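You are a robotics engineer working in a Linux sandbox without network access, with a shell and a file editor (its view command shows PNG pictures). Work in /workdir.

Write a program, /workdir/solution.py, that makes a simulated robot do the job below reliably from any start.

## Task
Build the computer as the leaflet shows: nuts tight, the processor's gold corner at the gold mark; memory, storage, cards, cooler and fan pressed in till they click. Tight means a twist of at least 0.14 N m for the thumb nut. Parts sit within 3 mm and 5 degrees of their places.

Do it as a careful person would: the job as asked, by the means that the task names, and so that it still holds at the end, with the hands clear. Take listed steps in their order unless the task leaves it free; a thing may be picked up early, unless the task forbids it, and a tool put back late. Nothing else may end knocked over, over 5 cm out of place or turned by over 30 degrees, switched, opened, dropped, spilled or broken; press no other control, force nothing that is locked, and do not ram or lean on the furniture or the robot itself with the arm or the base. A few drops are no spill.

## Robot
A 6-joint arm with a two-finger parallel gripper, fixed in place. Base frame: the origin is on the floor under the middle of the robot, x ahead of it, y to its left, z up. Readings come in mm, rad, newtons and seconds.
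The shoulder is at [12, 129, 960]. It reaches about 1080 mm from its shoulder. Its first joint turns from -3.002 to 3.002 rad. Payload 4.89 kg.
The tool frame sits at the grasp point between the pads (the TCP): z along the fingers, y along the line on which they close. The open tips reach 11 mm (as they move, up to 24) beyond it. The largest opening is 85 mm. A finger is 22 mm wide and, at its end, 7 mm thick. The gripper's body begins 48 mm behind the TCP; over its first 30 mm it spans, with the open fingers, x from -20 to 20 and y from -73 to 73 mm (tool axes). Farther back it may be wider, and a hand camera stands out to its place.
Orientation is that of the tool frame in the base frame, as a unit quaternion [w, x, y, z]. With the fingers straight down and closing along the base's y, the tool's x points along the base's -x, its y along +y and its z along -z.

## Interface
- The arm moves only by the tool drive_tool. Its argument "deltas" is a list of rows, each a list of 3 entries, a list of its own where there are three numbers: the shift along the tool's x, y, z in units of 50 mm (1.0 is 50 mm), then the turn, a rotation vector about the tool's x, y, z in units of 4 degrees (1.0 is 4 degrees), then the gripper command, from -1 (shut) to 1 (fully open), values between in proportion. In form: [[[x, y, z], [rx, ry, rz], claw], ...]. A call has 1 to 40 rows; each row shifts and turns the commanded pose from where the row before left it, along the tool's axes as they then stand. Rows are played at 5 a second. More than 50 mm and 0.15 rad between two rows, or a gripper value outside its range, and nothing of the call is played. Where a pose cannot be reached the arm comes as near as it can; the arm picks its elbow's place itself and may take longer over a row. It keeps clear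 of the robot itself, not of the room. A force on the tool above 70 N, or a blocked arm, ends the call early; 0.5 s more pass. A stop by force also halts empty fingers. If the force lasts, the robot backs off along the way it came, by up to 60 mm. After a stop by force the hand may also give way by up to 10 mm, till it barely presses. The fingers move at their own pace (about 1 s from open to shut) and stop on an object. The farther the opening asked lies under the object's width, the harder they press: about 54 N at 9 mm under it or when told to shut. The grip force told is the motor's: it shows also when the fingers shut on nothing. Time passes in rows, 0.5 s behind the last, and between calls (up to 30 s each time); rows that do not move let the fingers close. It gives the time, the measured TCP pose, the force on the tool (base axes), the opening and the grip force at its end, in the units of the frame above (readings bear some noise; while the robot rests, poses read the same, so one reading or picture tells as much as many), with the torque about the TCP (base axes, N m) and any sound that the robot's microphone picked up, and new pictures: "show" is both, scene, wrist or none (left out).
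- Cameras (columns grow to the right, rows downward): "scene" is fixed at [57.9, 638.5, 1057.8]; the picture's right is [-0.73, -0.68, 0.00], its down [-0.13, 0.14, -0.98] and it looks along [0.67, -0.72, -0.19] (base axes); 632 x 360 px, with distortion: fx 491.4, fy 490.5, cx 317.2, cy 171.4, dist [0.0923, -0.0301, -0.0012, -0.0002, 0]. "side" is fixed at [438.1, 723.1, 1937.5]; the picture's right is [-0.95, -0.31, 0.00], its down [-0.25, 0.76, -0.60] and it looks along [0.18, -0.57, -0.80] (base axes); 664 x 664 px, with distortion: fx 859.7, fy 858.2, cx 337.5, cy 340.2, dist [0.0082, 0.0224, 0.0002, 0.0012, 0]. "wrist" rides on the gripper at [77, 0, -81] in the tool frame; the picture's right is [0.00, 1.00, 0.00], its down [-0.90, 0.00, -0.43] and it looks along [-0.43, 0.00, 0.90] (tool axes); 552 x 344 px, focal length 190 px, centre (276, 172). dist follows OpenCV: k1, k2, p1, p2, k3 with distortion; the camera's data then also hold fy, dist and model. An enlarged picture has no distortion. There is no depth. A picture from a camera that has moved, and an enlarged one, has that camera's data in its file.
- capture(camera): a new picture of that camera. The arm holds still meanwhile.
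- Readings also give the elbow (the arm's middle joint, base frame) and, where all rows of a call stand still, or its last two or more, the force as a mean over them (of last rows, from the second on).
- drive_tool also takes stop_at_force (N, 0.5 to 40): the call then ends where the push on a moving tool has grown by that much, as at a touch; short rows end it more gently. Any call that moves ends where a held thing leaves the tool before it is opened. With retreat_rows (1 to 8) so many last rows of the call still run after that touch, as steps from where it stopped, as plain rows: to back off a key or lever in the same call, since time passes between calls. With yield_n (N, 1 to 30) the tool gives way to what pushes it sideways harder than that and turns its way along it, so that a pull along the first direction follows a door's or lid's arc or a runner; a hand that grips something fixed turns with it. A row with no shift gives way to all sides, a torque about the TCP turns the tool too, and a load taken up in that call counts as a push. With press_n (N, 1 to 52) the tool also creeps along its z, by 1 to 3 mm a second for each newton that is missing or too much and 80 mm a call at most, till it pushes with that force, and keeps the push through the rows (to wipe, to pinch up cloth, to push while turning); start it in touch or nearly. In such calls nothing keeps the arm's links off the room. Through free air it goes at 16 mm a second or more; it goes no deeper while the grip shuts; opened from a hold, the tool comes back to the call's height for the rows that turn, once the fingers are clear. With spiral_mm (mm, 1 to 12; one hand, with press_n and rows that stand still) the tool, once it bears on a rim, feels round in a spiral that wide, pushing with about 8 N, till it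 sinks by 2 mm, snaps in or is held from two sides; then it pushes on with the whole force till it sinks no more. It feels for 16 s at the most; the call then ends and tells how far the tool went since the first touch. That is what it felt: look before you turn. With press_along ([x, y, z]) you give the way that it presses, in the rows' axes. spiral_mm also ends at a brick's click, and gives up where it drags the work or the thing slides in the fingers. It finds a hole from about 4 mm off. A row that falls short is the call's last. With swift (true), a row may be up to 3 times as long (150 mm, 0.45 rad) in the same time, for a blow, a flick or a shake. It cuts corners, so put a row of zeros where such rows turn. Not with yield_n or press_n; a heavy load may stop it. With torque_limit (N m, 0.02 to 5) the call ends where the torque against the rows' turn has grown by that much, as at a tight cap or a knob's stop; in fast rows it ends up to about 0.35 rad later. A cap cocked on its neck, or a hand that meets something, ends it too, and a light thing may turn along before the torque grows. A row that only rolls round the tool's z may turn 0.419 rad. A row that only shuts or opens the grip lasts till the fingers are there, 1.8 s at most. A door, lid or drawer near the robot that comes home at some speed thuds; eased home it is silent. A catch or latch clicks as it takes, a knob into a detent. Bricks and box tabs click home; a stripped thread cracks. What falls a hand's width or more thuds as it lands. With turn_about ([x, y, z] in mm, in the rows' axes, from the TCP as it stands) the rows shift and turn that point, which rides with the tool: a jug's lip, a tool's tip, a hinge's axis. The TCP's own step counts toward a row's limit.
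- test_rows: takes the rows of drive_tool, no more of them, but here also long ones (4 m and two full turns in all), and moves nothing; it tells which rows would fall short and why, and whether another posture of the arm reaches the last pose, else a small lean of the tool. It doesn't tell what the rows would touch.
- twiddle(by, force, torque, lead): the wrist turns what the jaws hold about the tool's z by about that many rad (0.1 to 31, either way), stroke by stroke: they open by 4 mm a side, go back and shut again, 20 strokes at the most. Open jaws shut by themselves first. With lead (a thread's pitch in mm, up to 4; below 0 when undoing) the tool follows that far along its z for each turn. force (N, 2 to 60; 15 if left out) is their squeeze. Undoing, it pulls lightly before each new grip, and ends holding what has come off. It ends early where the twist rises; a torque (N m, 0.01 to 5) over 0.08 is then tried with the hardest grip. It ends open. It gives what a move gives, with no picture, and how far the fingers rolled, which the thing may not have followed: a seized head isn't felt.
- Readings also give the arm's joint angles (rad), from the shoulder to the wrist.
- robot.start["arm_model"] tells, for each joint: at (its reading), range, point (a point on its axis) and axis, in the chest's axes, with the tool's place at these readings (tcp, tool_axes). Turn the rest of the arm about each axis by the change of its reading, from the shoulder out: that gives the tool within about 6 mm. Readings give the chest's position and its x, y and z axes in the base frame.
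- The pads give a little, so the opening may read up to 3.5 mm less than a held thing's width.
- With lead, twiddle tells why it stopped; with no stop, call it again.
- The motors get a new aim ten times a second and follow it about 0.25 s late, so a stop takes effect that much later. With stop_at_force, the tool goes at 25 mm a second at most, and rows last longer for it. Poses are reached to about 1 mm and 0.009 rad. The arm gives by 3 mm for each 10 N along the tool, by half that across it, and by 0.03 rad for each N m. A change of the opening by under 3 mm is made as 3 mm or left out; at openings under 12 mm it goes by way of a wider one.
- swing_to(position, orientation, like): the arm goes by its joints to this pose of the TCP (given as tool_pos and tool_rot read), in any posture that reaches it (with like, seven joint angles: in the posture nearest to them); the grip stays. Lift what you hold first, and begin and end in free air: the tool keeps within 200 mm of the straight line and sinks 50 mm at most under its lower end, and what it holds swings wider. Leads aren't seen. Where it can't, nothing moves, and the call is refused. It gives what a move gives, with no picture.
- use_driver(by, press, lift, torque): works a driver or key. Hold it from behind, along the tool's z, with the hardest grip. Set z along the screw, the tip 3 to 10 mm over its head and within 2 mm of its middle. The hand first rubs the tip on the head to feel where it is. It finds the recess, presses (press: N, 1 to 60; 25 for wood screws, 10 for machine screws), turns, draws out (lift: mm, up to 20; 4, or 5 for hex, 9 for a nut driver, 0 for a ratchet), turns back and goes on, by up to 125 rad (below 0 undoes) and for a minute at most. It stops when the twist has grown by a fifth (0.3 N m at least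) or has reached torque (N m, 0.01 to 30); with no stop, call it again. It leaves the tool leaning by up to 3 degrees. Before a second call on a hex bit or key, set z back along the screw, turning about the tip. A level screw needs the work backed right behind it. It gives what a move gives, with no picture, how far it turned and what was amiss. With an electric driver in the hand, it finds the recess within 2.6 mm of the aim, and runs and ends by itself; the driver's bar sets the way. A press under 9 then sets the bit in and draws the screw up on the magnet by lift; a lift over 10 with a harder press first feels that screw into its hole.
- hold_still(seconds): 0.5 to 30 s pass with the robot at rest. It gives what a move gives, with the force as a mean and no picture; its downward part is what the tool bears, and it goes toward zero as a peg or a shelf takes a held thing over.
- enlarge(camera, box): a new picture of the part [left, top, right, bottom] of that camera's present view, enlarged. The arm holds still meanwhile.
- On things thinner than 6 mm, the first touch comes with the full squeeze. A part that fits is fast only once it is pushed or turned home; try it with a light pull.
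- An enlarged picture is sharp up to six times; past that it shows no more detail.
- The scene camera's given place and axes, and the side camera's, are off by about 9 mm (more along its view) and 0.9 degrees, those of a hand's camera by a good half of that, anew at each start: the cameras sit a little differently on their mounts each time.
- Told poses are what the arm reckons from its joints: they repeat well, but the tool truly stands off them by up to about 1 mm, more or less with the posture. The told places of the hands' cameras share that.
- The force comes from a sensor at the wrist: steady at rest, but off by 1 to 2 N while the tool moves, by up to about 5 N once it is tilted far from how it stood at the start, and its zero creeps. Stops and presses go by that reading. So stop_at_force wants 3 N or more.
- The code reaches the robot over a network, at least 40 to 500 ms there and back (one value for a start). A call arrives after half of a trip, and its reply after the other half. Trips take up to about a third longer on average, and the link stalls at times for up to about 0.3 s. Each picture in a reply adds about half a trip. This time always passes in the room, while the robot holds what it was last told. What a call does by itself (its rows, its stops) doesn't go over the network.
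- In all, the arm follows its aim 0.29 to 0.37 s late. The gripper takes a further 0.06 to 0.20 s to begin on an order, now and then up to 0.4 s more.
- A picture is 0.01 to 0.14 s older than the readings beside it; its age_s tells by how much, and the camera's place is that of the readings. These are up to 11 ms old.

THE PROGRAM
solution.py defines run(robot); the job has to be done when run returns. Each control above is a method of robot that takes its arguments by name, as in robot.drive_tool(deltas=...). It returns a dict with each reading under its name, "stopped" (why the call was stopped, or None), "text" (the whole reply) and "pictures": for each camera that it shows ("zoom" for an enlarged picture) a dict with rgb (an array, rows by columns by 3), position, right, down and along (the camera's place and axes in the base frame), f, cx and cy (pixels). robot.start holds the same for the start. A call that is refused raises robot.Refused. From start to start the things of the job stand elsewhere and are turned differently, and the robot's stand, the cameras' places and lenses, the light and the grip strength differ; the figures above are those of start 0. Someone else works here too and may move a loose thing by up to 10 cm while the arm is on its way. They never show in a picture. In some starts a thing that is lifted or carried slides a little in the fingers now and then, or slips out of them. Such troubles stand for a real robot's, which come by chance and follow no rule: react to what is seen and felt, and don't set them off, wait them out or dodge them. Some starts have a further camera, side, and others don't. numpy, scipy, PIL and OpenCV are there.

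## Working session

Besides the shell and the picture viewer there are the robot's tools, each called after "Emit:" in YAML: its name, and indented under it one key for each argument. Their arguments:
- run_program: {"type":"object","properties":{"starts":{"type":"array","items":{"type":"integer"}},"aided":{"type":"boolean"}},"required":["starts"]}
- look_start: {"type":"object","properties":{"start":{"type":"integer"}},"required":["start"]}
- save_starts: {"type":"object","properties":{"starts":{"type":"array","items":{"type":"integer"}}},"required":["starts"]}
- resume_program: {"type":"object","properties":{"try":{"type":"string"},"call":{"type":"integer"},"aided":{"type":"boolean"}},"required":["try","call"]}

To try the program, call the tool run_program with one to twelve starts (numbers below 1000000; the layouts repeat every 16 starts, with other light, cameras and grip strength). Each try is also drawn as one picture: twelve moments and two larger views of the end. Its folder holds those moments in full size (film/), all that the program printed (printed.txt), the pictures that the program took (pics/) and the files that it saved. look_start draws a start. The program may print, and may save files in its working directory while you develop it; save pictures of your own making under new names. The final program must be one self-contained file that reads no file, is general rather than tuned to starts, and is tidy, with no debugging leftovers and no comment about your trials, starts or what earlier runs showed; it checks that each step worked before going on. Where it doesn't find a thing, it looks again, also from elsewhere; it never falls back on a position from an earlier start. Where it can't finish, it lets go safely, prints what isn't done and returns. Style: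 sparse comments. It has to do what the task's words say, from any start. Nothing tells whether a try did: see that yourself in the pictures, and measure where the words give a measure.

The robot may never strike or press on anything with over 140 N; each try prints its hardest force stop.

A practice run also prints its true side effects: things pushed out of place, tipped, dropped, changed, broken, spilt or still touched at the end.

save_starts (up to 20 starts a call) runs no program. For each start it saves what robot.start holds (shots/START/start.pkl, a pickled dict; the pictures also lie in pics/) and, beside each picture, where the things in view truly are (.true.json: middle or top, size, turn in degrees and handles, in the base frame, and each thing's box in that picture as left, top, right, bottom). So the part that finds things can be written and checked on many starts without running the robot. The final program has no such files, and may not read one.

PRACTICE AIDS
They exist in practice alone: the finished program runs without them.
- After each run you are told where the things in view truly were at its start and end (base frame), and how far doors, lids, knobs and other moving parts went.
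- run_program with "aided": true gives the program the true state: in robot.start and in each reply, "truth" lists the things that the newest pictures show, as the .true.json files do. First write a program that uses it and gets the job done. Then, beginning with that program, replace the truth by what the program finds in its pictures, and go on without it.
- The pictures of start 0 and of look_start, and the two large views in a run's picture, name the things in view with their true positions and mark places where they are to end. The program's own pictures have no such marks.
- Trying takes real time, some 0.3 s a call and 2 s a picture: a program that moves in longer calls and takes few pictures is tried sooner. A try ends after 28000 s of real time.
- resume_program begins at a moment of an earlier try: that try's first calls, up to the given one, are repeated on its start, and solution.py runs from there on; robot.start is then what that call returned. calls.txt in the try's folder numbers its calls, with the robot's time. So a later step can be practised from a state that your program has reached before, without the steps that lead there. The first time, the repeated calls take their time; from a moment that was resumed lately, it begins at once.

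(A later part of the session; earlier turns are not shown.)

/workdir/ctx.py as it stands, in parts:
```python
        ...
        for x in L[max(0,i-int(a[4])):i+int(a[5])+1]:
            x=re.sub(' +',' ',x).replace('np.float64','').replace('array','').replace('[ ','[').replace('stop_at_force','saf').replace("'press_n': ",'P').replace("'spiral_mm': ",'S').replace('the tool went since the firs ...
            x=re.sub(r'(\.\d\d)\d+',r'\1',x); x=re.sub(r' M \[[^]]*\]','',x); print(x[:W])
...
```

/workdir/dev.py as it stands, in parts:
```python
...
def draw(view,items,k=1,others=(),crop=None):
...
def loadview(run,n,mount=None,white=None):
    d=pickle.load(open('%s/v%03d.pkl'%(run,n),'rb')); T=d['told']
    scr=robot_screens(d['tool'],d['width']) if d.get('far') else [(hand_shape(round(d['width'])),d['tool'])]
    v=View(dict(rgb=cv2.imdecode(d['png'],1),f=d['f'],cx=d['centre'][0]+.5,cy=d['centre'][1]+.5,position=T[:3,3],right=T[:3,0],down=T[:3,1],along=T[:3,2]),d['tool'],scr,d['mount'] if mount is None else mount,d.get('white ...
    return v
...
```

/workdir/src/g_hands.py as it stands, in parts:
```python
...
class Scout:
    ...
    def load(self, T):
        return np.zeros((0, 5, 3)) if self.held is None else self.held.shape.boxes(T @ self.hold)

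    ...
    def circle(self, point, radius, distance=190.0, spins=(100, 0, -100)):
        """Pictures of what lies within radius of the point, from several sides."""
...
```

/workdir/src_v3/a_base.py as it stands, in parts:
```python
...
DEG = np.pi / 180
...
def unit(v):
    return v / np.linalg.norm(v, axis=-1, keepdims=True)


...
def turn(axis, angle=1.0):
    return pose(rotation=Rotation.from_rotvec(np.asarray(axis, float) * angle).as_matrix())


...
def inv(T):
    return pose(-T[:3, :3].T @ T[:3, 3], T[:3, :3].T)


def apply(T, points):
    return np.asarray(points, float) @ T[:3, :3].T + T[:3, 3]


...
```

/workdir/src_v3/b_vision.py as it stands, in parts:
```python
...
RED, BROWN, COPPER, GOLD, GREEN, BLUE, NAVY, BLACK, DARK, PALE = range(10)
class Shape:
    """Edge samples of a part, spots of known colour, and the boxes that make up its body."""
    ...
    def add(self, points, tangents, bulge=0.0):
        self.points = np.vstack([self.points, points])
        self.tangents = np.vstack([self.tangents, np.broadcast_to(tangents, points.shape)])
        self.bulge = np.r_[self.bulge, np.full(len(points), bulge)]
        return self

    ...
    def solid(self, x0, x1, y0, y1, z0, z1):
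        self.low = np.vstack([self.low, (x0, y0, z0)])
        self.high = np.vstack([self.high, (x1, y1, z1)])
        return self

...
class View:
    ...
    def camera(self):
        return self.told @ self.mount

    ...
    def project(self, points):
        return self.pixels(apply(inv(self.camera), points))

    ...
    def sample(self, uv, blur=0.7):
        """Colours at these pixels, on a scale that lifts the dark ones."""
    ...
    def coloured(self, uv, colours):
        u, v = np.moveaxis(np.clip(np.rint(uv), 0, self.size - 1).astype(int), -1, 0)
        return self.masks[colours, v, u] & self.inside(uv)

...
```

```bash
cd /workdir && cat dev.py && cat exp/mock.py exp/mockall.sh
```

```text
import pickle, glob, sys, os, time, json
from PIL import Image, ImageDraw
from util import sheet
def log(*a): pass
def say(*a): pass
def checkpoint(*a): pass
LENSES={}
for f in sorted(glob.glob('/workdir/src/[a-y]_*.py')): exec(compile(open(f).read(),f,'exec'))
np.set_printoptions(precision=2,suppress=True,linewidth=160)
def draw(view,items,k=1,others=(),crop=None):
    im=cv2.resize(view.rgb,None,fx=k,fy=k,interpolation=cv2.INTER_CUBIC); allp=[]
    for i,(s,T) in enumerate(items):
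        pts,_=view.outline(s,T,list(others)+[it for j,it in enumerate(items) if j!=i])
        uv=(view.project(apply(T,pts))+0.5)*k-0.5; allp.append(uv)
        for u in uv: cv2.circle(im,tuple(np.round(u*16).astype(int)),12,[(255,0,255),(0,255,255),(255,255,0)][i%3],-1,cv2.LINE_AA,4)
    if crop is not None and len(np.vstack(allp)):
        a=np.vstack(allp); lo=np.maximum(a.min(0)-crop,0).astype(int); hi=(a.max(0)+crop).astype(int); im=im[lo[1]:hi[1],lo[0]:hi[0]]
    return im
def rectify(view,T,x0,x1,y0,y1,s,step=10):
    xs=x0+(np.arange(int((x1-x0)*s))+.5)/s; ys=y1-(np.arange(int((y1-y0)*s))+.5)/s
    Xg,Yg=np.meshgrid(xs,ys); uv=view.project(apply(T,np.stack([Xg,Yg,0*Xg],-1))).astype(np.float32)
    im=Image.fromarray(cv2.remap(view.rgb,uv,None,cv2.INTER_CUBIC)); d=ImageDraw.Draw(im)
    for x in range(int(np.ceil(x0/step))*step,int(x1)+1,step):
        d.text(((x-x0)*s-6,2),str(x),fill='red')
        for y in range(int(np.ceil(y0/step))*step,int(y1)+1,step): d.rectangle([(x-x0)*s-1,(y1-y)*s-1,(x-x0)*s,(y1-y)*s],fill='red')
    for y in range(int(np.ceil(y0/step))*step,int(y1)+1,step): d.text((2,(y1-y)*s-5),str(y),fill='red')
    return np.array(im)
def tri(obs):
    A=np.zeros((3,3));b=np.zeros(3)
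    for v,uv in obs:
        c=v.camera; d=unit(c[:3,:3]@np.r_[(np.array(uv)-v.centre)/v.f,1]); M=np.eye(3)-np.outer(d,d); A+=M; b+=M@c[:3,3]
    return np.linalg.solve(A,b)
def fitdims(build,P,fits,fixed=(),widths=(1.5,1,.6,.4,.25,.2),prior=3.0):
    """build(P)->Shape; fits: list of Fit (each own pose). Optimises dims and poses."""
    P=dict(P); P0=dict(P); keys=[k for k in P if k not in fixed]
    for w in widths:
      for it in range(2):
        s=build(P); D=[]
        for k in keys:
            for e in (1e-4,-1e-4):
                s2=build({**P,k:P[k]+e})
                if len(s2.points)==len(s.points): break
            D.append(((s2.points-s.points)/e,(s2.bulge-s.bulge)/e))
        n=len(keys); N=n+6*len(fits); H=np.zeros((N,N)); g=np.zeros(N)
        for j,f in enumerate(fits):
            f.shape=s
            for v in f.views:
                eye=apply(inv(f.T),v.camera[:3,3]); side=np.cross(s.tangents,unit(s.points-eye)); side/=np.maximum(np.linalg.norm(side,axis=1),1e-6)[:,None]
                allp=s.points+s.bulge[:,None]*side
                pts,tan=v.outline(s,f.T,f.others)
                if not len(pts): continue
                from scipy.spatial import cKDTree
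                idx=cKDTree(np.c_[allp,s.tangents]).query(np.c_[pts,tan])[1]
                uv,nr,sc,off,st=v.edges_near(f.T,pts,tan,3*w+.5)
                miss=off*sc[:,None]; wt=st/(st+6)*np.exp(-.5*(miss/np.maximum(w,.7*sc)[:,None])**2); b=wt.argmax(1); r=np.arange(len(pts)); miss=miss[r,b]; wt=wt[r,b]/.25
                tc=inv(v.camera)@f.T; loc=apply(tc,pts); own=np.c_[nr,-(nr*loc[:,:2]).sum(1)/loc[:,2]]@tc[:3,:3]
                J=np.zeros((len(pts),N))
                for i,(dp,db) in enumerate(D): J[:,i]=((dp[idx]+db[idx,None]*side[idx])*own).sum(1)
                J[:,n+6*j:n+6*j+6]=np.c_[own,np.cross(pts,own)]
                H+=J.T@(J*wt[:,None]); g+=J.T@(miss*wt)
            sl=slice(n+6*j,n+6*j+6); H[sl,sl]+=np.diag(f.slack**-2); g[sl]-=as_six(inv(f.start)@f.T)/f.slack**2
        H[:n,:n]+=np.eye(n)/prior**2; g[:n]-=np.array([P[k]-P0[k] for k in keys])/prior**2
        d=np.linalg.solve(H,g)
        for i,k in enumerate(keys): P[k]+=d[i]
        for j,f in enumerate(fits): f.T=f.T@nudge(d[n+6*j:n+6*j+6])
    sg=np.sqrt(np.diag(np.linalg.inv(H)))
    print(' '.join('%s=%.2f%s'%(k,P[k],'?' if sg[i]>.3 else '') for i,k in enumerate(keys)))
    for f in fits: f.shape=build(P)
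    return P
def B(P,n): return [P[n+k] for k in('x0','x1','y0','y1')]
def mk(**kw):
    P={}
    for n,v in kw.items():
        if np.isscalar(v): P[n]=float(v)
        else:
            for k,x in zip(('x0','x1','y0','y1','z1','z0'),v): P[n+k]=float(x)
    return P
def last(): return sorted(glob.glob('/workdir/runs/*'))[-1]
def loadview(run,n,mount=None,white=None):
    d=pickle.load(open('%s/v%03d.pkl'%(run,n),'rb')); T=d['told']
    scr=robot_screens(d['tool'],d['width']) if d.get('far') else [(hand_shape(round(d['width'])),d['tool'])]
    v=View(dict(rgb=cv2.imdecode(d['png'],1),f=d['f'],cx=d['centre'][0]+.5,cy=d['centre'][1]+.5,position=T[:3,3],right=T[:3,0],down=T[:3,1],along=T[:3,2]),d['tool'],scr,d['mount'] if mount is None else mount,d.get('white',np.ones(3)) if white is None else white); v.n=n
    return v
class Blank: pass
def loadworld(f):
    d=pickle.load(open(f,'rb')); run=os.path.dirname(f)
    b=Builder.__new__(Builder); b.bench=Bench(); b.arm=Arm.__new__(Arm); b.seats=make_seats(); b.held=b.grasp=b.hold=None
    for k,v in d['arm'].items(): setattr(b.arm,k,v)
    for n,v in d['parts'].items(): p=b.bench.parts[n]; p.T,p.fixed,p.last,p.racked=v
    if d['leaflet'] is not None: b.bench.scenery=[(leaflet_shape(),d['leaflet'])]
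    b.scene_known,b.due,b.done=d['scene_known'],d['due'],[s for s in b.seats if s.name in d['done']]
    if d['held']: b.held,b.hold=b.bench.parts[d['held']],d['hold']; b.grasp=min(GRIPS[b.held.kind],key=lambda g:np.abs(g.T-d['grasp']['T']).sum())
    return b,[loadview(run,n,m) for n,m in d.get('views',[])],b.bench.parts.get(d.get('part'))
def truth(s):
    return json.load(open('/workdir/shots/%d/pics/000_side.true.json'%(s%16)))['things']
import re
def cp(s,word,k=0,batch='022'):
    run='runs/%s_start%d'%(batch,s)
    n=[int(l.split()[2]) for l in open(run+'/log.txt') if l.startswith('== checkpoint') and word in l][k]
    d=pickle.load(open(run+'/cp%03d.pkl'%n,'rb')); d['views']=[]; d['part']='tray'; pickle.dump(d,open('/tmp/cp.pkl','wb'))
    return loadworld('/tmp/cp.pkl')[0]
"""kinematic mock: checks plans, routes and reach without pictures"""
from dev import *
import dev, traceback
from exp.plan_test import bench_from
class Fake:
    class Refused(Exception): pass
    def __init__(s): s.T=pose((444.8,284.7,1085.5))@DOWN; s.w=85.; s.t=0; s.calls=0; s.b=None; s.grabw=0; s.worst=(99,''); s.turned=0; s.tq=0; s.F=0; s.tag=''
    def reply(s,stopped=None,text=''):
        x,y,z,w=Rotation.from_matrix(s.T[:3,:3]).as_quat()
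        return dict(tool_rot=[w,x,y,z],tool_pos=s.T[:3,3],width=s.w,text=text,stopped=stopped,ft_force=[0.,0.,s.F],wrist_torque=[0.,0.,s.tq*(s.w<=s.grabw)],grip_force=0)
    def drive_tool(s,deltas,**o):
        s.calls+=1; s.t+=.8; b=s.b; text=''; s.F=o.get('press_n',0)
        assert 1<=len(deltas)<=40
        for d,r,c in deltas:
            d=np.array(d)*50; r=np.array(r)*4*DEG; lim=.419 if np.abs(r[:2]).max()<1e-3 else .15
            if np.linalg.norm(d)>50 or np.linalg.norm(r)>lim: raise s.Refused('row %s %s'%(d,r))
            A=s.T; s.T=s.T@nudge(np.r_[d,r]); s.t+=.2; want=(c+1)*42.5; s.w=max(want,s.grabw) if want<s.grabw else want
            p=posture(s.T)
            if p is None or abs(p[0][5])>3.05: print('   UNREACH',s.tag,s.T[:3,3].round(),s.T[:3,2].round(2))
            if s.tag.startswith('tighten') and want<s.grabw:
                s.turned-=wrap(yaw_of(s.T@inv(A))); s.tq=max(0,(s.turned-38)*.3)
                if 'torque_limit' in o and s.tq>.25: return s.reply('torque')
            if s.floor is not None and b.held is not None and 'stop_at_force' in o and (s.T@b.hold)[2,3]<s.floor:
                s.T=raised(s.T,s.floor-(s.T@b.hold)[2,3]); return s.reply('touch')
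            if p is not None and 'stop_at_force' not in o and 'press_n' not in o and not s.tag.startswith('tighten'):
                c=clearance(robot_boxes(s.T,s.w),b.bench.obstacles(b.held,s.target),5)
                if c<s.worst[0]: s.worst=(round(c,1),s.tag)
        if o.get('press_n',0)>30 and s.clicks: text='heard: snap'; s.clicks=False
        return s.reply(None,text)
class Mock(Builder):
    def __init__(s,bench):
        f=Fake(); f.floor=f.target=None; f.clicks=False; pic=dict(rgb=np.zeros((9,9,3)),f=1,cx=0,cy=0,position=(0,0,0),right=X,down=Y,along=Z)
        f.start=dict(f.reply(),pictures=dict(wrist=pic,scene=pic)); super().__init__(f); s.f=f; f.b=s; s.bench=bench; s.legs=[]
        s.arm.look_at=lambda *a:None
    def confirm(s,*a): return True
    def review(s,v): pass
    def refit_held(s,v): s.held.T=s.arm.at@s.hold
    def sight(s,seat,part,goal,T): return [],goal
    def inspect(s,*a): pass
    def place_scene_camera(s): pass
    def touch_down(s,part,st): s.arm.line(st.tool(),stop_at_force=3); return True
    def take(s,part,st):
        s.f.tag='take '+part.name; s.f.target=part; s.legs.append((part.name,st.grip.label,round(st.angle/DEG))); return super().take(part,st)
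    def close_on(s,part,st): s.f.grabw=st.grip.width; return super().close_on(part,st)
    def set_down(s,goal): s.f.tag='set_down '+s.held.name; s.f.floor=goal[2,3]; super().set_down(goal); s.f.floor=None
    def insert(s,seat,goal):
        s.f.tag='insert '+seat.name; s.f.floor=goal[2,3]+(6 if 'nut' in seat.name else 0); s.f.clicks=seat.clicks; r=super().insert(seat,goal); s.f.floor=None; return r
    def tighten(s,part,th): s.f.tag='tighten '+part.name; s.f.turned=0; super().tighten(part,th); s.f.tq=0
CPS={int(r[-2:])%16:sorted(glob.glob(r+'/cp*.pkl'))[0] for r in glob.glob('/workdir/runs/020_start*')}
def whole(k):
    b=Mock(bench_from(CPS[k])); t0=time.time()
    def say(*a):
        if a[0] in('MISHAP','REGRIP') or (a[0]=='route' and a[3]<-2): print('  ',*a,b.f.tag)
    dev.say=say
    for s in b.seats:
        try: b.complete(s)
        except Failed as e: print('  FAILED',e); b.withdraw(); b.bench.parts[s.name].fixed=True
    b.withdraw()
    extra=[l[0] for l,m in zip(b.legs,b.legs[1:]) if l[0]==m[0]]+(['PSU moved'] if sum(l[0]=='power supply' for l in b.legs)>1 else [])
    print('layout',k,'time %.0f calls %d cpu %.0f'%(b.f.t,b.f.calls,time.time()-t0),'worst',b.f.worst,extra,flush=True)
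for ks in "0,1,2,3,4,5" "6,8,9,12,13,14"; do (python3 - > /tmp/m_$ks.txt 2>&1 <<F
from exp.mock import *
for k in ($ks): whole(k)
F
) & done; wait; cat /tmp/m_*.txt | uniq | cut -c1-200 | head -70
```

```bash
cd /workdir && for s in 48 49 51 52 57 58; do echo "=== $s"; grep -E "^TRIAL.* 5 lean|^HOME|press_n|^REGRIP|^DOWN" runs/023_start$s/log.txt | awk '/TRIAL/{p=1} p{print} /HOME/{p=0}' | sed -E 's/ +/ /g; s/np.float64//g; s/ M \[[^]]*\]//; s/the tool went since the first touch/went/; s/ e \[[^]]*\] \[[^]]*\]//' | cut -c1-150; done | head -110
```

```text
=== 48
TRIAL memory stick 1 5 lean 1 pre 0.5 off [-0.4 0.5 -2.9] idle [0.3 0. 0. ] ([0, 0, 30], [0.0, 0.0, -1.0], 'y')
DOWN [ 0. 0.4 6.3 5.4 -0.3 -2.9] [0.8 0.7 1.3] [0.04 0.05 0.01] caught 0
 #120 208.2 n5 at [ 851.2 -107.4 802.4] F [-0.3 1.9 14.4] w 6.1 g 68 {'press_n': 20.0} 
 #121 209.9 n5 at [ 851.6 -106.9 797.1] F [-2.8 2.4 28.3] w 6.1 g 68 {'press_n': 35.0} heard: snap
 #122 211.9 n6 at [ 851.3 -106.6 797.1] F [ 6.3 -0.6 0.8] w 6.1 g 68 {'press_n': 1.0} 
HOME [ 0.3 0.9 -0.8 3.4 -8.3 -0.9] caught 1
TRIAL network card 5 lean 1 pre 0.5 off [0.3 0.1 3.5] idle [-0.6 0.9 0.3] ([0, -2, 50], [0.0, 0.0, -1.0], 'y')
DOWN [-0.2 0.1 6.1 1.3 -0.7 4.1] [0.1 0.1 1.1] [-0.04 -0.1 -0.01] caught 0
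 #258 413.8 n5 at [726. -16.8 821.6] F [-2.3 1. 15.4] w 4.8 g 66 {'press_n': 20.3} 
 #259 415.6 n5 at [725.9 -17. 816.1] F [-2.7 1.3 27.8] w 4.8 g 67 {'press_n': 35.3} heard: snap
 #260 417.5 n6 at [725.1 -17.1 816.2] F [1.7 1.5 0.1] w 4.8 g 66 {'press_n': 1.3} 
HOME [ 0.3 -0.3 -1.3 1.3 -0.7 4.1] caught 1
TRIAL graphics card 5 lean 1 pre 0.5 off [-1. -0. -4.3] idle [-0.7 1.2 -2.1] ([5, -7, 59], [0.5, 0.0, -0.9], 'y')
DOWN [ 0.7 0.6 0.3 2.1 0.3 -3.5] [-0.3 -1. 4. ] [-0.1 -0.02 -0.1 ] caught 0
REGRIP ([5, -7, 59], [0.5, 0.0, -0.9], 'y') ([5, -7, 59], [0.0, 0.0, -1.0], 'y')
 #332 534.6 n5 at [760.9 -33.6 827.1] F [-4.1 1.6 16.6] w 15.6 g 70 {'press_n': 20.2} 
 #333 536.4 n5 at [760.6 -33.4 826.3] F [-9.9 3.4 34.2] w 15.6 g 70 {'press_n': 35.2} heard: snap
 #334 538.5 n7 at [760.5 -33.4 826.3] F [2.3 2.3 2.1] w 15.6 g 69 {'press_n': 1.2} 
HOME [ 0.6 0.7 -0.7 2.7 -1.4 -0.7] caught 1
TRIAL drive 5 lean 1 pre 0.5 off [ 0.6 -0.8 10.2] idle [ 0.1 0.2 -0.2] ([0, 0, 58], [0.3, 0.0, -1.0], 'y')
DOWN [ 0.7 0.4 14.3 -1.2 -3.3 7.5] [ 1.4 0.1 -1.7] [-0.02 -0.02 -0.14] caught 0
HOME [ 0.9 0.3 -0.6 -2.9 -3.3 5.2] caught 0
=== 49
TRIAL memory stick 1 5 lean 1 pre 0.5 off [ 0.9 0. -3.8] idle [-0.4 0.6 -0.9] ([0, 0, 30], [0.0, 0.0, -1.0], 'y')
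DOWN [ 1.3 0.6 5.4 2.7 1.7 -3.3] [0.1 0.5 0.5] [ 0.09 -0.29 -0.01] caught 0
 #118 243.0 n5 at [ 846.5 -106.9 798. ] F [-1.7 2.8 11.7] w 6.0 g 67 {'press_n': 19.1} heard: snap
 #119 244.4 n3 at [ 846.4 -106.7 797.9] F [ 0. 0.6 -1. ] w 6.0 g 67 {'press_n': 1.0} 
HOME [ 1.2 0.5 0.4 0.7 -0.3 -3.3] caught 1
TRIAL network card 5 lean 1 pre 0.5 off [-1.7 -0.3 2.9] idle [-0.4 0. -0.5] ([0, -2, 50], [0.0, 0.0, -1.0], 'y')
DOWN [-1.1 0.1 6.4 1.5 5.2 -2.9] [ 0.1 -0. 1.6] [-0.01 -0.13 -0.03] caught 0
 #196 369.7 n5 at [721.4 -17.6 821.5] F [-3.4 0.9 14.2] w 4.8 g 66 {'press_n': 19.5} 
 #197 371.5 n5 at [721.5 -17.7 819.6] F [-6.3 -0.5 33.4] w 4.8 g 65 {'press_n': 34.5} 
 #198 373.4 n5 at [721.5 -17.6 815.6] F [-9.3 2.7 51.8] w 4.8 g 66 {'press_n': 51.5} heard: snap
 #199 376.2 n10 at [719.6 -17.3 815.7] F [ 2.6 -1.6 0.5] w 4.8 g 66 {'press_n': 1.0} 
HOME [-1. -0.6 -1. 7.1 2.3 -1.3] caught 1
TRIAL graphics card 5 lean 1 pre 0.5 off [-0.2 -0.5 -1.1] idle [-0.4 1.2 -1.5] ([5, -7, 59], [0.5, 0.0, -0.9], 'y')
DOWN [-2.9 0.1 7.1 5.2 9.7 -2. ] [ 0.6 -0.2 3.1] [ 0.05 0.01 -0.07] caught 0
REGRIP ([5, -7, 59], [0.5, 0.0, -0.9], 'y') ([5, -7, 59], [0.0, 0.0, -1.0], 'y')
 #274 502.3 n5 at [755.4 -30.3 832.7] F [-3.8 1.1 16.9] w 15.6 g 69 {'press_n': 19.9} 
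 #275 504.1 n5 at [755.2 -30.4 832.6] F [-6.1 3.3 34.3] w 15.6 g 68 {'press_n': 34.9} 
 #276 505.8 n4 at [755. -30.4 832.6] F [-8.5 1.8 51. ] w 15.6 g 68 {'press_n': 51.9} 
 #277 507.0 n2 at [754.7 -30.5 832.5] F [-6.4 1. 50.1] w 15.6 g 69 {'press_n': 51.9} 
 #278 509.8 n10 at [754. -30.3 832.6] F [ 4.5 -1. 2.5] w 15.6 g 69 {'press_n': 1.0} 
HOME [-2.3 0.3 7. 10.1 -5.7 0.7] caught 0
TRIAL drive 5 lean 1 pre 0.5 off [-0.2 -1. -5.6] idle [-0.4 0.9 -1.2] ([0, 0, 58], [0.3, 0.0, -1.0], 'y')
DOWN [-0.5 -1.2 17.2 0.6 -8.5 -3.7] [ 1.3 -0.7 1. ] [-0.03 -0.04 -0.05] caught 0
HOME [-0.1 -0.8 16.8 2.6 -8.5 -3.4] caught 0
=== 51
TRIAL memory stick 1 5 lean 1 pre 0.5 off [ 1.8 -0.7 4. ] idle [0.4 0.1 1.1] ([0, 0, 30], [0.0, 0.0, -1.0], 'y')
DOWN [-2. -0.1 6.6 5.2 7.9 -5.2] [0.3 0.4 0. ] [-0.04 0.01 0.02] caught 0
 #115 235.9 n5 at [ 795.5 -206.3 799.7] F [-0.1 2. 13.5] w 6.1 g 52 {'press_n': 21.1} 
 #116 237.8 n5 at [ 795.4 -206.4 799.6] F [-5.5 4.3 32. ] w 6.1 g 52 {'press_n': 36.1} 
 #117 239.6 n5 at [ 795.4 -206.3 799.4] F [-8.7 5. 51.4] w 6.1 g 52 {'press_n': 52.0} 
 #118 240.8 n2 at [ 795.3 -206.1 799.3] F [-2.2 3.3 50. ] w 6.1 g 52 {'press_n': 52.0} 
 #119 243.5 n9 at [ 792.8 -204.6 799.4] F [-0.3 -1.2 2.5] w 6.1 g 52 {'press_n': 2.1} 
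HOME [-3.4 2.1 2.5 3.2 -0.1 -3.2] caught 0
TRIAL network card 5 lean 1 pre 0.5 off [-0.1 0.5 -4.5] idle [ 0.4 -0.1 0. ] ([0, -2, 50], [0.0, 0.0, -1.0], 'y')
DOWN [ 0.9 0.5 6. 0.1 4.7 -1.7] [-0.3 -0.4 2.6] [-0. 0.05 0.01] caught 0
 #192 364.4 n4 at [ 672.6 -117.2 820.7] F [-1.6 -0.3 14.6] w 4.8 g 50 {'press_n': 20.0} 
 #193 366.3 n5 at [ 672.8 -117.5 818.7] F [-3.5 -0.2 30. ] w 4.8 g 51 {'press_n': 35.0} 
 #194 368.1 n5 at [ 673. -117.1 814.8] F [-7.7 5. 51.3] w 4.8 g 50 {'press_n': 52.0} heard: snap
 #195 371.0 n10 at [ 671.8 -116.5 814.8] F [ 2.7 -2.2 0.3] w 4.8 g 51 {'press_n': 1.0} 
HOME [ 0.3 0.3 -1.3 4.4 3.2 -3.1] caught 1
TRIAL graphics card 5 lean 1 pre 0.5 off [ 1. 0.1 -1. ] idle [ 0.3 0. -0.7] ([5, -7, 59], [0.4, 0.0, -0.9], 'y')
DOWN [-0.2 0.6 1.5 0.5 8.7 -0.9] [0.5 0.4 2. ] [-0.04 0.04 0.02] caught 0
REGRIP ([5, -7, 59], [0.4, 0.0, -0.9], 'y') ([5, -7, 59], [0.0, 0.0, -1.0], 'y')
 #267 491.0 n5 at [ 708.1 -130.8 827.4] F [-3.1 1.7 16.6] w 15.7 g 54 {'press_n': 20.6} 
 #268 492.9 n5 at [ 707.8 -130.4 826.6] F [-8.2 3.6 35.6] w 15.7 g 54 {'press_n': 35.6} heard: snap
 #269 495.1 n7 at [ 707.7 -130.3 826.6] F [ 7.1 -2.1 1.9] w 15.7 g 54 {'press_n': 1.6} 
HOME [-0.4 1.2 0.5 2. -1.4 2. ] caught 1
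TRIAL drive 5 lean 1 pre 0.5 off [ 1.5 -0. -2.2] idle [-0.2 -0.4 0.7] ([0, 0, 58], [0.3, 0.0, -1.0], 'y')
DOWN [ 0.4 0.3 7.5 -0.7 -5.9 -1.8] [-0. 0.2 0.3] [0.04 0.04 0.02] caught 0
HOME [ 0.7 0.6 0.4 -0.7 -4. -1.8] caught 0
=== 52
TRIAL memory stick 1 5 lean 1 pre 0.5 off [ 0.5 -0.4 -5.9] idle [-0.6 -0.1 -0.1] ([0, 0, 30], [0.0, 0.0, -1.0], 'y')
DOWN [-1.1 0.3 5.8 -0.4 -2.9 -3.7] [-0.1 0.8 0.8] [ 0.02 -0.17 0.01] caught 0
 #124 261.3 n5 at [899.1 -55.8 798. ] F [-3.6 0.9 11.3] w 6.0 g 64 {'press_n': 19.9} heard: snap
 #125 262.8 n3 at [899.1 -55.8 797.9] F [ 0.2 0. -1.4] w 6.0 g 64 {'press_n': 1.0} 
HOME [-0.6 0.6 -0. -0.4 -6.9 -1.7] caught 1
TRIAL network card 5 lean 1 pre 0.5 off [0.7 0.1 6. ] idle [-0.1 -0.8 -0.1] ([0, -2, 50], [0.1, 0.0, -1.0], 'y')
DOWN [-1.5 -0.1 7.4 4.4 -4.3 8.2] [ 1.5 -0.4 2.3] [ 0.06 -0.04 0.03] caught 0
 #232 443.0 n4 at [775. 35.7 823.7] F [-4.5 -0.9 18.9] w 4.8 g 62 {'press_n': 19.9} 
 #233 444.6 n4 at [775.5 35.6 821.5] F [-6.2 0.5 32.8] w 4.8 g 62 {'press_n': 34.9} 
 #234 446.6 n5 at [775.3 36.1 817.9] F [-9.3 3. 50.9] w 4.8 g 62 {'press_n': 51.9} heard: snap
 #235 449.4 n10 at [773.3 35.6 817.9] F [0.1 0.1 0.2] w 4.8 g 62 {'press_n': 1.0} 
HOME [-0.9 -1.7 0.4 5.8 -5.7 8.3] caught 1
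TRIAL graphics card 5 lean 1 pre 0.5 off [-0. -0.5 1.8] idle [ 0.7 -1.7 -0.7] ([5, -7, 59], [0.6, 0.0, -0.8], 'y')
DOWN [-2.5 0. 2.3 1.5 -1. 3.7] [0.1 0. 2.4] [0.27 0.35 0.18] caught 0
REGRIP ([5, -7, 59], [0.6, 0.0, -0.8], 'y') ([5, -7, 59], [0.0, 0.0, -1.0], 'y')
 #310 576.0 n5 at [810. 22. 828.6] F [-5. 0.5 16.2] w 15.6 g 66 {'press_n': 19.8} 
 #311 577.9 n5 at [809.9 21.9 828.5] F [-7.6 2.9 35.1] w 15.6 g 66 {'press_n': 34.8} 
 #312 579.6 n4 at [809.6 22.1 827.5] F [-10.3 2.2 49.5] w 15.6 g 66 {'press_n': 51.8} heard: snap
 #313 582.5 n10 at [809. 22.1 827.5] F [ 4.5 -0.1 0. ] w 15.6 g 66 {'press_n': 1.0} 
HOME [-2.6 -0.1 1.2 4.4 -0. 1.2] caught 1
TRIAL drive 5 lean 1 pre 0.5 off [-0.1 0.6 -0.5] idle [-0.1 0.8 -1.2] ([0, 0, 58], [0.5, 0.0, -0.9], 'y')
DOWN [ 2.2 0.1 8.9 0.3 -3.5 1.4] [2.6 0.3 0.9] [-0.06 -0.23 -0.09] caught 0
HOME [ 2. 0.2 0.5 0.3 -5.5 1.4] caught 0
=== 57
TRIAL memory stick 1 5 lean 1 pre 0.5 off [ 0.5 0.1 -3.2] idle [ 0.1 -0.2 0.8] ([0, 0, 30], [0.0, 0.0, -1.0], 'y')
DOWN [-0.2 -0.2 5.2 -5.1 6.3 -9. ] [ 4.2 0.5 -0.7] [-0.03 -0.29 0.03] caught 0
 #117 222.0 n5 at [ 847.6 -204.5 799. ] F [-2.8 0.6 16.3] w 5.9 g 61 {'press_n': 20.8} 
 #118 223.8 n5 at [ 847.7 -204.9 796. ] F [-4.3 2.7 37.2] w 5.9 g 61 {'press_n': 35.8} heard: snap
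 #119 225.9 n7 at [ 847.5 -204.7 796. ] F [ 8.4 -3.2 -0.4] w 5.9 g 61 {'press_n': 1.8} 
HOME [ 0. -0.6 -0.4 -1.1 -1.7 -7. ] caught 1
TRIAL network card 5 lean 1 pre 0.5 off [ 0.1 0.2 -2.4] idle [0.4 0.2 1.2] ([0, -2, 50], [0.3, 0.0, -1.0], 'y')
DOWN [-0.2 0.4 6.2 -1.5 0.8 -6.7] [-0.6 -0.1 1.4] [0.01 0.06 0.03] caught 0
 #218 379.1 n5 at [ 725. -110.7 823.6] F [-2.1 1.8 19.8] w 4.9 g 60 {'press_n': 21.2} 
 #219 380.7 n4 at [ 725.3 -110.6 821.6] F [-4.4 2.3 35. ] w 4.9 g 59 {'press_n': 36.2} 
 #220 382.5 n5 at [ 725.3 -110.5 817.1] F [-7.1 4.6 51.5] w 4.9 g 60 {'press_n': 52.0} heard: snap
```

```bash
cd /workdir && grep -h -A0 -E "^TOUCH (proc|stor|cool|spacer 1|nut 1|power|mainb)" runs/022_start*/log.txt | awk '{n=$2; printf "%s %s\n", n, $NF}' | sort -s -k1,1 | awk '{a[$1]=a[$1]" "$2} END{for(k in a)print k":"a[k]}'; grep -h -E "^RESULT (proc|stor)" runs/022_start*/log.txt | awk '{printf "%s:%s/%s ", substr($2,1,4),$(NF-2),$NF}'; echo; grep -h "INSPECT proc" runs/022_start*/log.txt | cut -c1-120
cat > /tmp/fanph.py <<'E'
from dev import *
F=pickle.load(open('/tmp/fans.pkl','rb')); ims=[]
for run,v,T in F:
    if not hasattr(v,'rgb'): v=loadview(run,v)
    a=np.arange(180)*2*np.pi/180; r=np.linspace(16,33,9)[:,None]
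    eye=unit(apply(inv(T),v.camera[:3,3])); out=[]
    for x in (0,np.sign(eye[0])*5,np.sign(eye[0])*10):
        P=np.stack([0*r*a+x,-r*np.cos(a),r*np.sin(a)],-1); uv=v.project(apply(T,P))
        m=v.coloured(uv,BROWN); g=v.sample(uv).sum(-1); g=g/g.mean()
        c=(m*np.exp(9j*a)).mean(); d=(g*np.exp(9j*a)).mean()
        out.append('%4.0f/%.2f %4.0f/%.3f'%(np.angle(c)/DEG,abs(c),np.angle(d)/DEG,abs(d)))
    print(run[-2:],eye,T[2,:3].round(1),'brown %.2f'%m.mean(),' | '.join(out))
    ims.append(cv2.resize(draw(v,[(Shape().solid(0,1,0,1,0,1).circle((12.5*np.sign(eye[0]),0,0),45,Y,Z),T)],crop=5),(200,200)))
cv2.imwrite('/tmp/s.png',np.vstack([np.hstack(ims[:6]),np.hstack(ims[6:12])])[...,::-1])
E
PYTHONPATH=. python3 /tmp/fanph.py
```

```text
processor: 1.9 0.8 0.1 1.3 1.1 0.7 1.8 0.2 -0.2 0.8 1.9
mainboard: 1.1 1.6 1.8 1.2 1.5 1.6 1.6 8.0 1.2 1.2 1.4 14.6
cooler: 6.1 1.7 11.5 10.3 9.7 10.0 9.2 5.6 2.1 6.0 10.2 3.1 6.1 2.1 6.4
spacer: 0.7 -0.1 0.2 0.2 -0.1 0.3 29.6 0.3 0.5 -0.0 -0.2 0.6
storage: 0.5 1.9 1.4 1.0 0.8 2.6 3.0 2.4 2.4 -0.2 4.6 0.4 1.2 0.7 0.8 0.9 0.5 2.3 2.5 2.6 2.7 3.8
nut: 7.1 11.7 7.4 6.6 12.0 6.8 14.0 13.0 7.3 6.8 7.0 6.7
power: 0.3 -2.4 13.7 25.2 26.2 26.9 27.0 27.2 26.2 26.9 27.2 26.7 25.9 26.4 26.6 26.5 25.7 26.5 26.4 26.4 25.5 25.8 26.2 25.9 12.4 13.8 -1.1 0.7 1.1 12.3 0.5 0.5
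--:                                                                                                                   
stor:1/-1.0 proc:0/-0.6 stor:1/-2.5 stor:1/0.2 proc:0/-0.1 stor:1/0.0 proc:0/-0.1 stor:1/-1.7 proc:0/0.2 stor:0/2.9 stor:0/3.5 stor:0/2.5 stor:0/2.5 stor:1/-2.2 proc:0/0.7 stor:1/1.6 proc:0/0.2 stor:1/-1.1 proc:0/0.2 stor:1/-0.5 proc:0/-0.2 proc:0/0.7 stor:0/-0.7 stor:0/-0.2 stor:0/-0.3 stor:0/0.2 stor:0/3.2 stor:0/2.7 stor:0/3.4 stor:0/2.7 stor:1/2.4 proc:0/0.1 
INSPECT processor [ -0.1  -1.    0.2 -13.7   3.7  -0.9] sup 0.87 q 0.86 [384, 310]
INSPECT processor [ -0.3  -1.2  -0.3 -22.2  -3.8  -2.1] sup 0.88 q 0.86 [338, 261]
INSPECT processor [  0.4  -1.1  -0.8 -30.5 -18.1   6.9] sup 0.78 q 0.77 [364, 274]
INSPECT processor [-0.1 -0.8 -0.3 15.4 -3.8  0.8] sup 0.87 q 0.83 [350, 297]
INSPECT processor [-0.2 -0.6  0.8 -8.9  3.2  1.4] sup 0.90 q 0.85 [412, 141]
INSPECT processor [  0.5  -0.6   0.2 -23.4   1.4   2.2] sup 0.89 q 0.88 [342, 215]
INSPECT processor [ -0.2  -0.8   0.2 -20.6  15.7 -10.5] sup 0.87 q 0.85 [404, 226]
INSPECT processor [ -0.2  -0.9   0.3 -17.6   7.3  -4.5] sup 0.94 q 0.93 [343, 211]
INSPECT processor [ -0.7  -0.9  -0.4 -19.   19.2 -15.9] sup 0.80 q 0.79 [309, 270]
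INSPECT processor [ -0.3  -1.    0.2 -17.7  22.6  -8.6] sup 0.86 q 0.85 [374, 310]Traceback (most recent call last):
  File "/tmp/fanph.py", line 1, in <module>
    from dev import *
  File "/workdir/dev.py", line 3, in <module>
    from util import sheet
  File "/workdir/util.py", line 1, in <module>
    import numpy as np, pickle, cv2, json
ModuleNotFoundError: No module named 'cv2'
```

View /tmp/s.png

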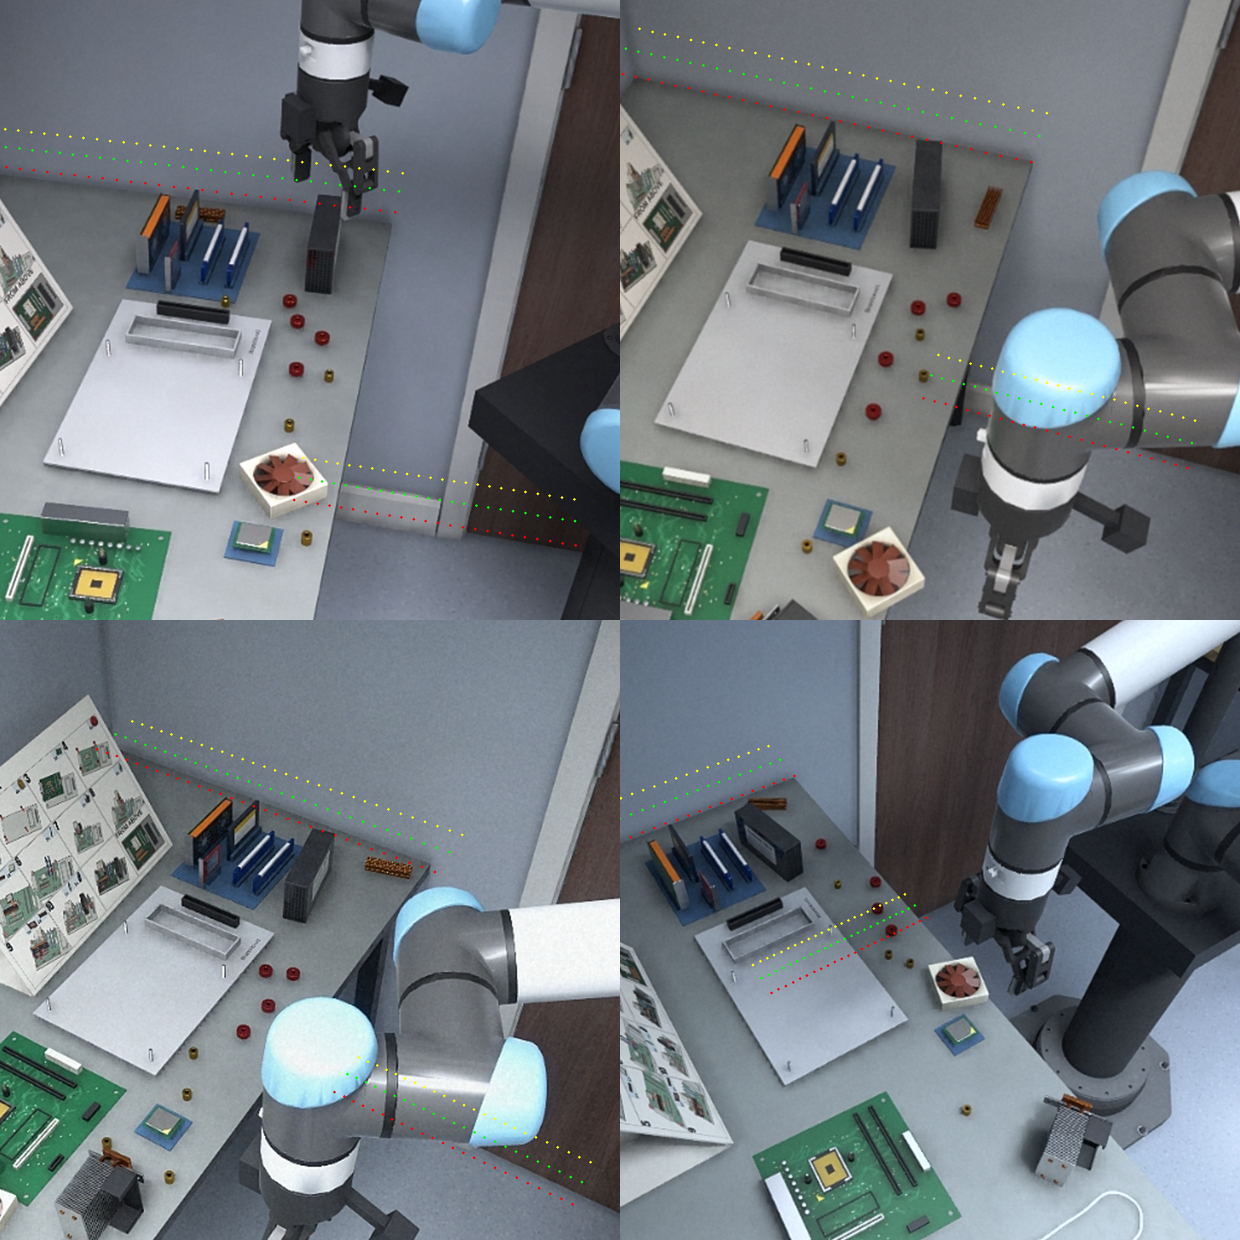

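```bash
cd /workdir && python3 - < /tmp/fanph.py
```

```text
36 [-0.77  0.    0.63] [-1.  0. -0.] brown 0.79  161/0.06 -175/0.021 | -102/0.06 -105/0.052 |  -58/0.14  -64/0.045
39 [-0.71 -0.03  0.7 ] [-1.   0.   0.1] brown 0.82  150/0.05  150/0.019 | -124/0.09 -121/0.049 |  -60/0.12  -56/0.039
41 [-0.75  0.01  0.66] [-1.  0.  0.] brown 0.68  172/0.05  179/0.021 | -117/0.09 -102/0.058 |  -57/0.12  -60/0.057
38 [-0.74  0.02  0.68] [-1.  0.  0.] brown 0.84  166/0.05  163/0.031 | -113/0.08 -113/0.071 |  -60/0.11  -57/0.082
37 [-0.74 -0.02  0.67] [-1. -0.  0.] brown 0.81   73/0.06   69/0.023 |  154/0.09  156/0.048 | -151/0.12 -152/0.041
43 [-0.74 -0.    0.67] [-1.  0.  0.] brown 0.72  -15/0.06  -18/0.025 |   60/0.08   70/0.059 |  123/0.11  122/0.070
44 [ 0.42 -0.01  0.91] [1. 0. 0.] brown 0.65  -21/0.02  -12/0.005 |  105/0.05   91/0.014 |  -78/0.09   66/0.002
47 [-0.74 -0.01  0.67] [-1.  0.  0.] brown 0.74   76/0.06   69/0.017 |  145/0.10  162/0.049 | -146/0.16 -155/0.043
34 [-0.33 -0.01  0.94] [0. 0. 1.] brown 0.55   38/0.01  170/0.003 | -108/0.02   98/0.007 | -179/0.05   32/0.020
42 [-0.35  0.01  0.94] [0. 0. 1.] brown 0.44   86/0.01  -93/0.014 |   71/0.01 -143/0.009 |   -4/0.05  143/0.035
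38 [-0.33  0.01  0.94] [0. 0. 1.] brown 0.56   20/0.01 -104/0.002 |   54/0.01   25/0.003 |    5/0.08 -137/0.013
36 [-0.86  0.    0.52] [-1. -0. -0.] brown 0.79  180/0.06 -112/0.026 | -110/0.06  -87/0.053 |  -66/0.11  -68/0.050
```

View /tmp/s.png

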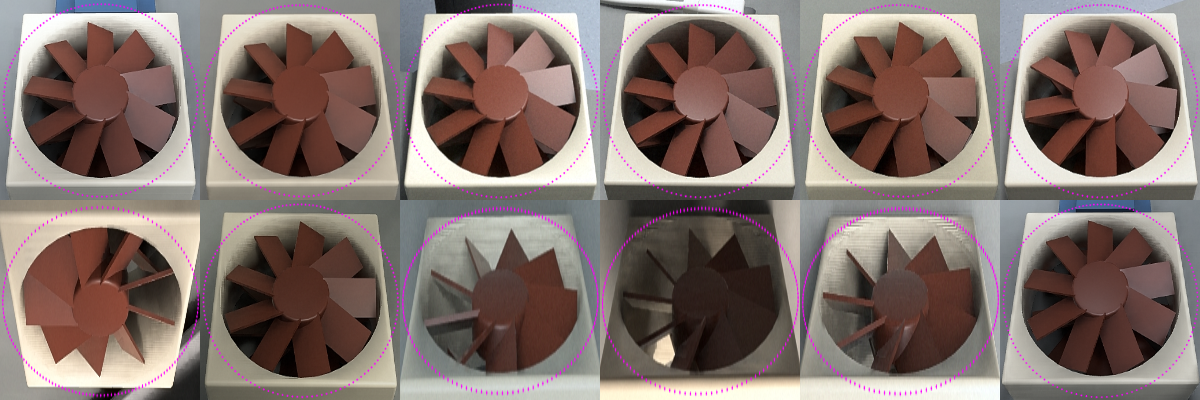

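```bash
cd /workdir && for s in 32 34 36 37 38 39 41 42 43 44 45 47; do echo -n "$s: "; grep -h -E "^RESULT fan|^PLAN fan" runs/022_start$s/log.txt | sed -E 's/RESULT fan caught/c/; s/height//; s/PLAN fan//' | tr '\n' ' ' | cut -c1-230; echo; done; python3 - <<'E'
from dev import *
F=pickle.load(open('/tmp/fans.pkl','rb'))
print([(r[-2:],v) for r,v,T in F])
E
```

```text
32:  None inf True  None inf True 

34:  (([2, 0, 22], [0.0, 0.0, -1.0], 'y'), 0) 1.9 True c 1  -0.4 

36:  (([-2, 0, 22], [0.5, 0.0, -0.9], 'y'), 0) 5.5 True c 1  -13.9 

37:  (([-2, 0, 22], [0.5, 0.0, -0.9], 'y'), 0) 5.6 True c 0  -2.7 c 0  -3.6 c 0  -5.3 c 0  -7.0  (([2, 0, 22], [0.0, 0.0, -1.0], 'y'), 0) 1.7 True c 0  -4.3 c -1  -6.2 c -1  2.1 c -1  14.6  (([2, 0, 22], [0.0, 0.0, -1.0], 'y'), 0) 1.7

38:  (([0, 0, 22], [0.5, 0.0, -0.9], 'y'), 0) 12.3 False  (([2, 0, 22], [0.0, 0.0, -1.0], 'y'), 0) 2.8 True c 1  -0.2 

39:  (([-2, 0, 22], [0.5, 0.0, -0.9], 'y'), 0) 5.5 True c 1  15.0 

41:  (([-2, 0, 22], [0.5, 0.0, -0.9], 'y'), 0) 5.4 True c 1  0.3 

42:  (([2, 0, 22], [0.0, 0.0, -1.0], 'y'), 0) 1.9 True c 1  -0.1 

43:  (([-2, 0, 22], [0.5, 0.0, -0.9], 'y'), 0) 5.4 True c 0  -3.7 c 0  -2.2 c 0  -2.6 c 0  -2.3  (([2, 0, 22], [0.0, 0.0, -1.0], 'y'), 0) 1.9 True c 0  -1.5 c 0  -1.4 c 0  -3.0 c 0  -1.5  (([2, 0, 22], [0.0, 0.0, -1.0], 'y'), 0) 1.9 T

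44:  (([2, 0, 22], [-0.8, 0.0, -0.6], 'y'), 0) 6.4 True c 0  -5.4 c 0  -2.2 c 0  -2.1 c 0  -3.3  (([2, 0, 22], [0.0, 0.0, -1.0], 'y'), 0) 1.9 True c 0  -1.9 c 0  -1.5 c 0  -2.1 c 0  -4.1  (([2, 0, 22], [0.0, 0.0, -1.0], 'y'), 0) 1.9 T

45:  (([-2, 0, 22], [0.5, 0.0, -0.9], 'y'), 0) 5.6 True 

47:  (([-2, 0, 22], [0.5, 0.0, -0.9], 'y'), 0) 5.5 True c 0  -3.1 c 0  -3.7 c 0  -3.8 c 0  -2.6  (([2, 0, 22], [0.0, 0.0, -1.0], 'y'), 0) 1.9 True c 0  -4.0 c 0  -3.2 c 0  -5.1 c 0  -2.7  (([2, 0, 22], [0.0, 0.0, -1.0], 'y'), 0) 1.9 T

[('36', 804), ('39', 1847), ('41', 767), ('38', 964), ('37', 1371), ('43', 628), ('44', 865), ('47', 1092), ('34', 1272), ('42', 663), ('38', 977), ('36', 806)]
```

```bash
cd /workdir && cat > /tmp/fanph.py <<'E'
from dev import *
F=[(r,loadview(r,v),T) for r,v,T in pickle.load(open('/tmp/fans.pkl','rb'))]
def lines(x,w,ph,r0=15,r1=34):
    a=ph+np.arange(9)[:,None]*2*np.pi/9; r=np.linspace(r0,r1,10)
    u=np.stack([0*a,-np.cos(a),np.sin(a)],-1); t=np.stack([0*a,np.sin(a),np.cos(a)],-1)
    P=x*X+r[None,:,None]*u+w*t
    return P.reshape(-1,3),np.broadcast_to(u,P.shape).reshape(-1,3)
def score(v,T,P,U,b=1.2):
    uv=v.project(apply(T,P)); al=unit(v.project(apply(T,P+U*.2))-uv); n=al[:,::-1]*(b,-b)
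    s=np.linalg.norm(v.sample(uv+n,b)-v.sample(uv-n,b),axis=1); return (s/(s+15)).mean()
good=[F[i] for i in (0,1,2,3,9,10,11)]
res=[]
for x in np.arange(-12,-7,.5):
    for w in np.arange(-9,9.1,.5):
        for ph in np.radians(np.arange(-20,20,2)):
            P,U=lines(x,w,ph); res.append((np.mean([score(v,T,P,U) for _,v,T in good]),x,w,ph/DEG))
res.sort(reverse=True); print(np.array(res[:8]))
_,x,w,ph=res[0]; P,U=lines(x,w,ph*DEG); ims=[]
for r,v,T in F:
    eye=apply(inv(T),v.camera[:3,3]); T=T if eye[0]<0 else T@turn(Y,np.pi)
    s=[score(v,T@turn(X,k*np.pi/2),P,U) for k in range(4)]; print(r[-2:],np.array(s))
    sh=Shape().add(P,U); ims.append(cv2.resize(draw(v,[(sh,T@turn(X,np.argmax(s)*np.pi/2))],crop=25),(200,200)))
cv2.imwrite('/tmp/s.png',np.vstack([np.hstack(ims[:6]),np.hstack(ims[6:12])])[...,::-1])
E
python3 - < /tmp/fanph.py
```

```text
[[  0.63 -11.     6.5  -10.  ]
 [  0.63 -11.     7.5  -12.  ]
 [  0.62 -11.5    6.5  -10.  ]
 [  0.62 -11.     6.    -8.  ]
 [  0.61 -10.5    6.    -8.  ]
 [  0.61 -11.     7.   -10.  ]
 [  0.61 -10.5    7.   -10.  ]
 [  0.61 -11.5    7.5  -12.  ]]
36 [0.69 0.1  0.22 0.28]
39 [0.65 0.1  0.21 0.23]
41 [0.71 0.12 0.25 0.29]
38 [0.75 0.12 0.26 0.25]
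37 [0.28 0.68 0.12 0.22]
43 [0.24 0.27 0.75 0.1 ]
44 [0.2  0.23 0.25 0.64]
47 [0.24 0.64 0.1  0.19]
34 [0.22 0.27 0.51 0.21]
42 [0.42 0.19 0.18 0.24]
38 [0.49 0.21 0.22 0.31]
36 [0.68 0.08 0.17 0.26]
```

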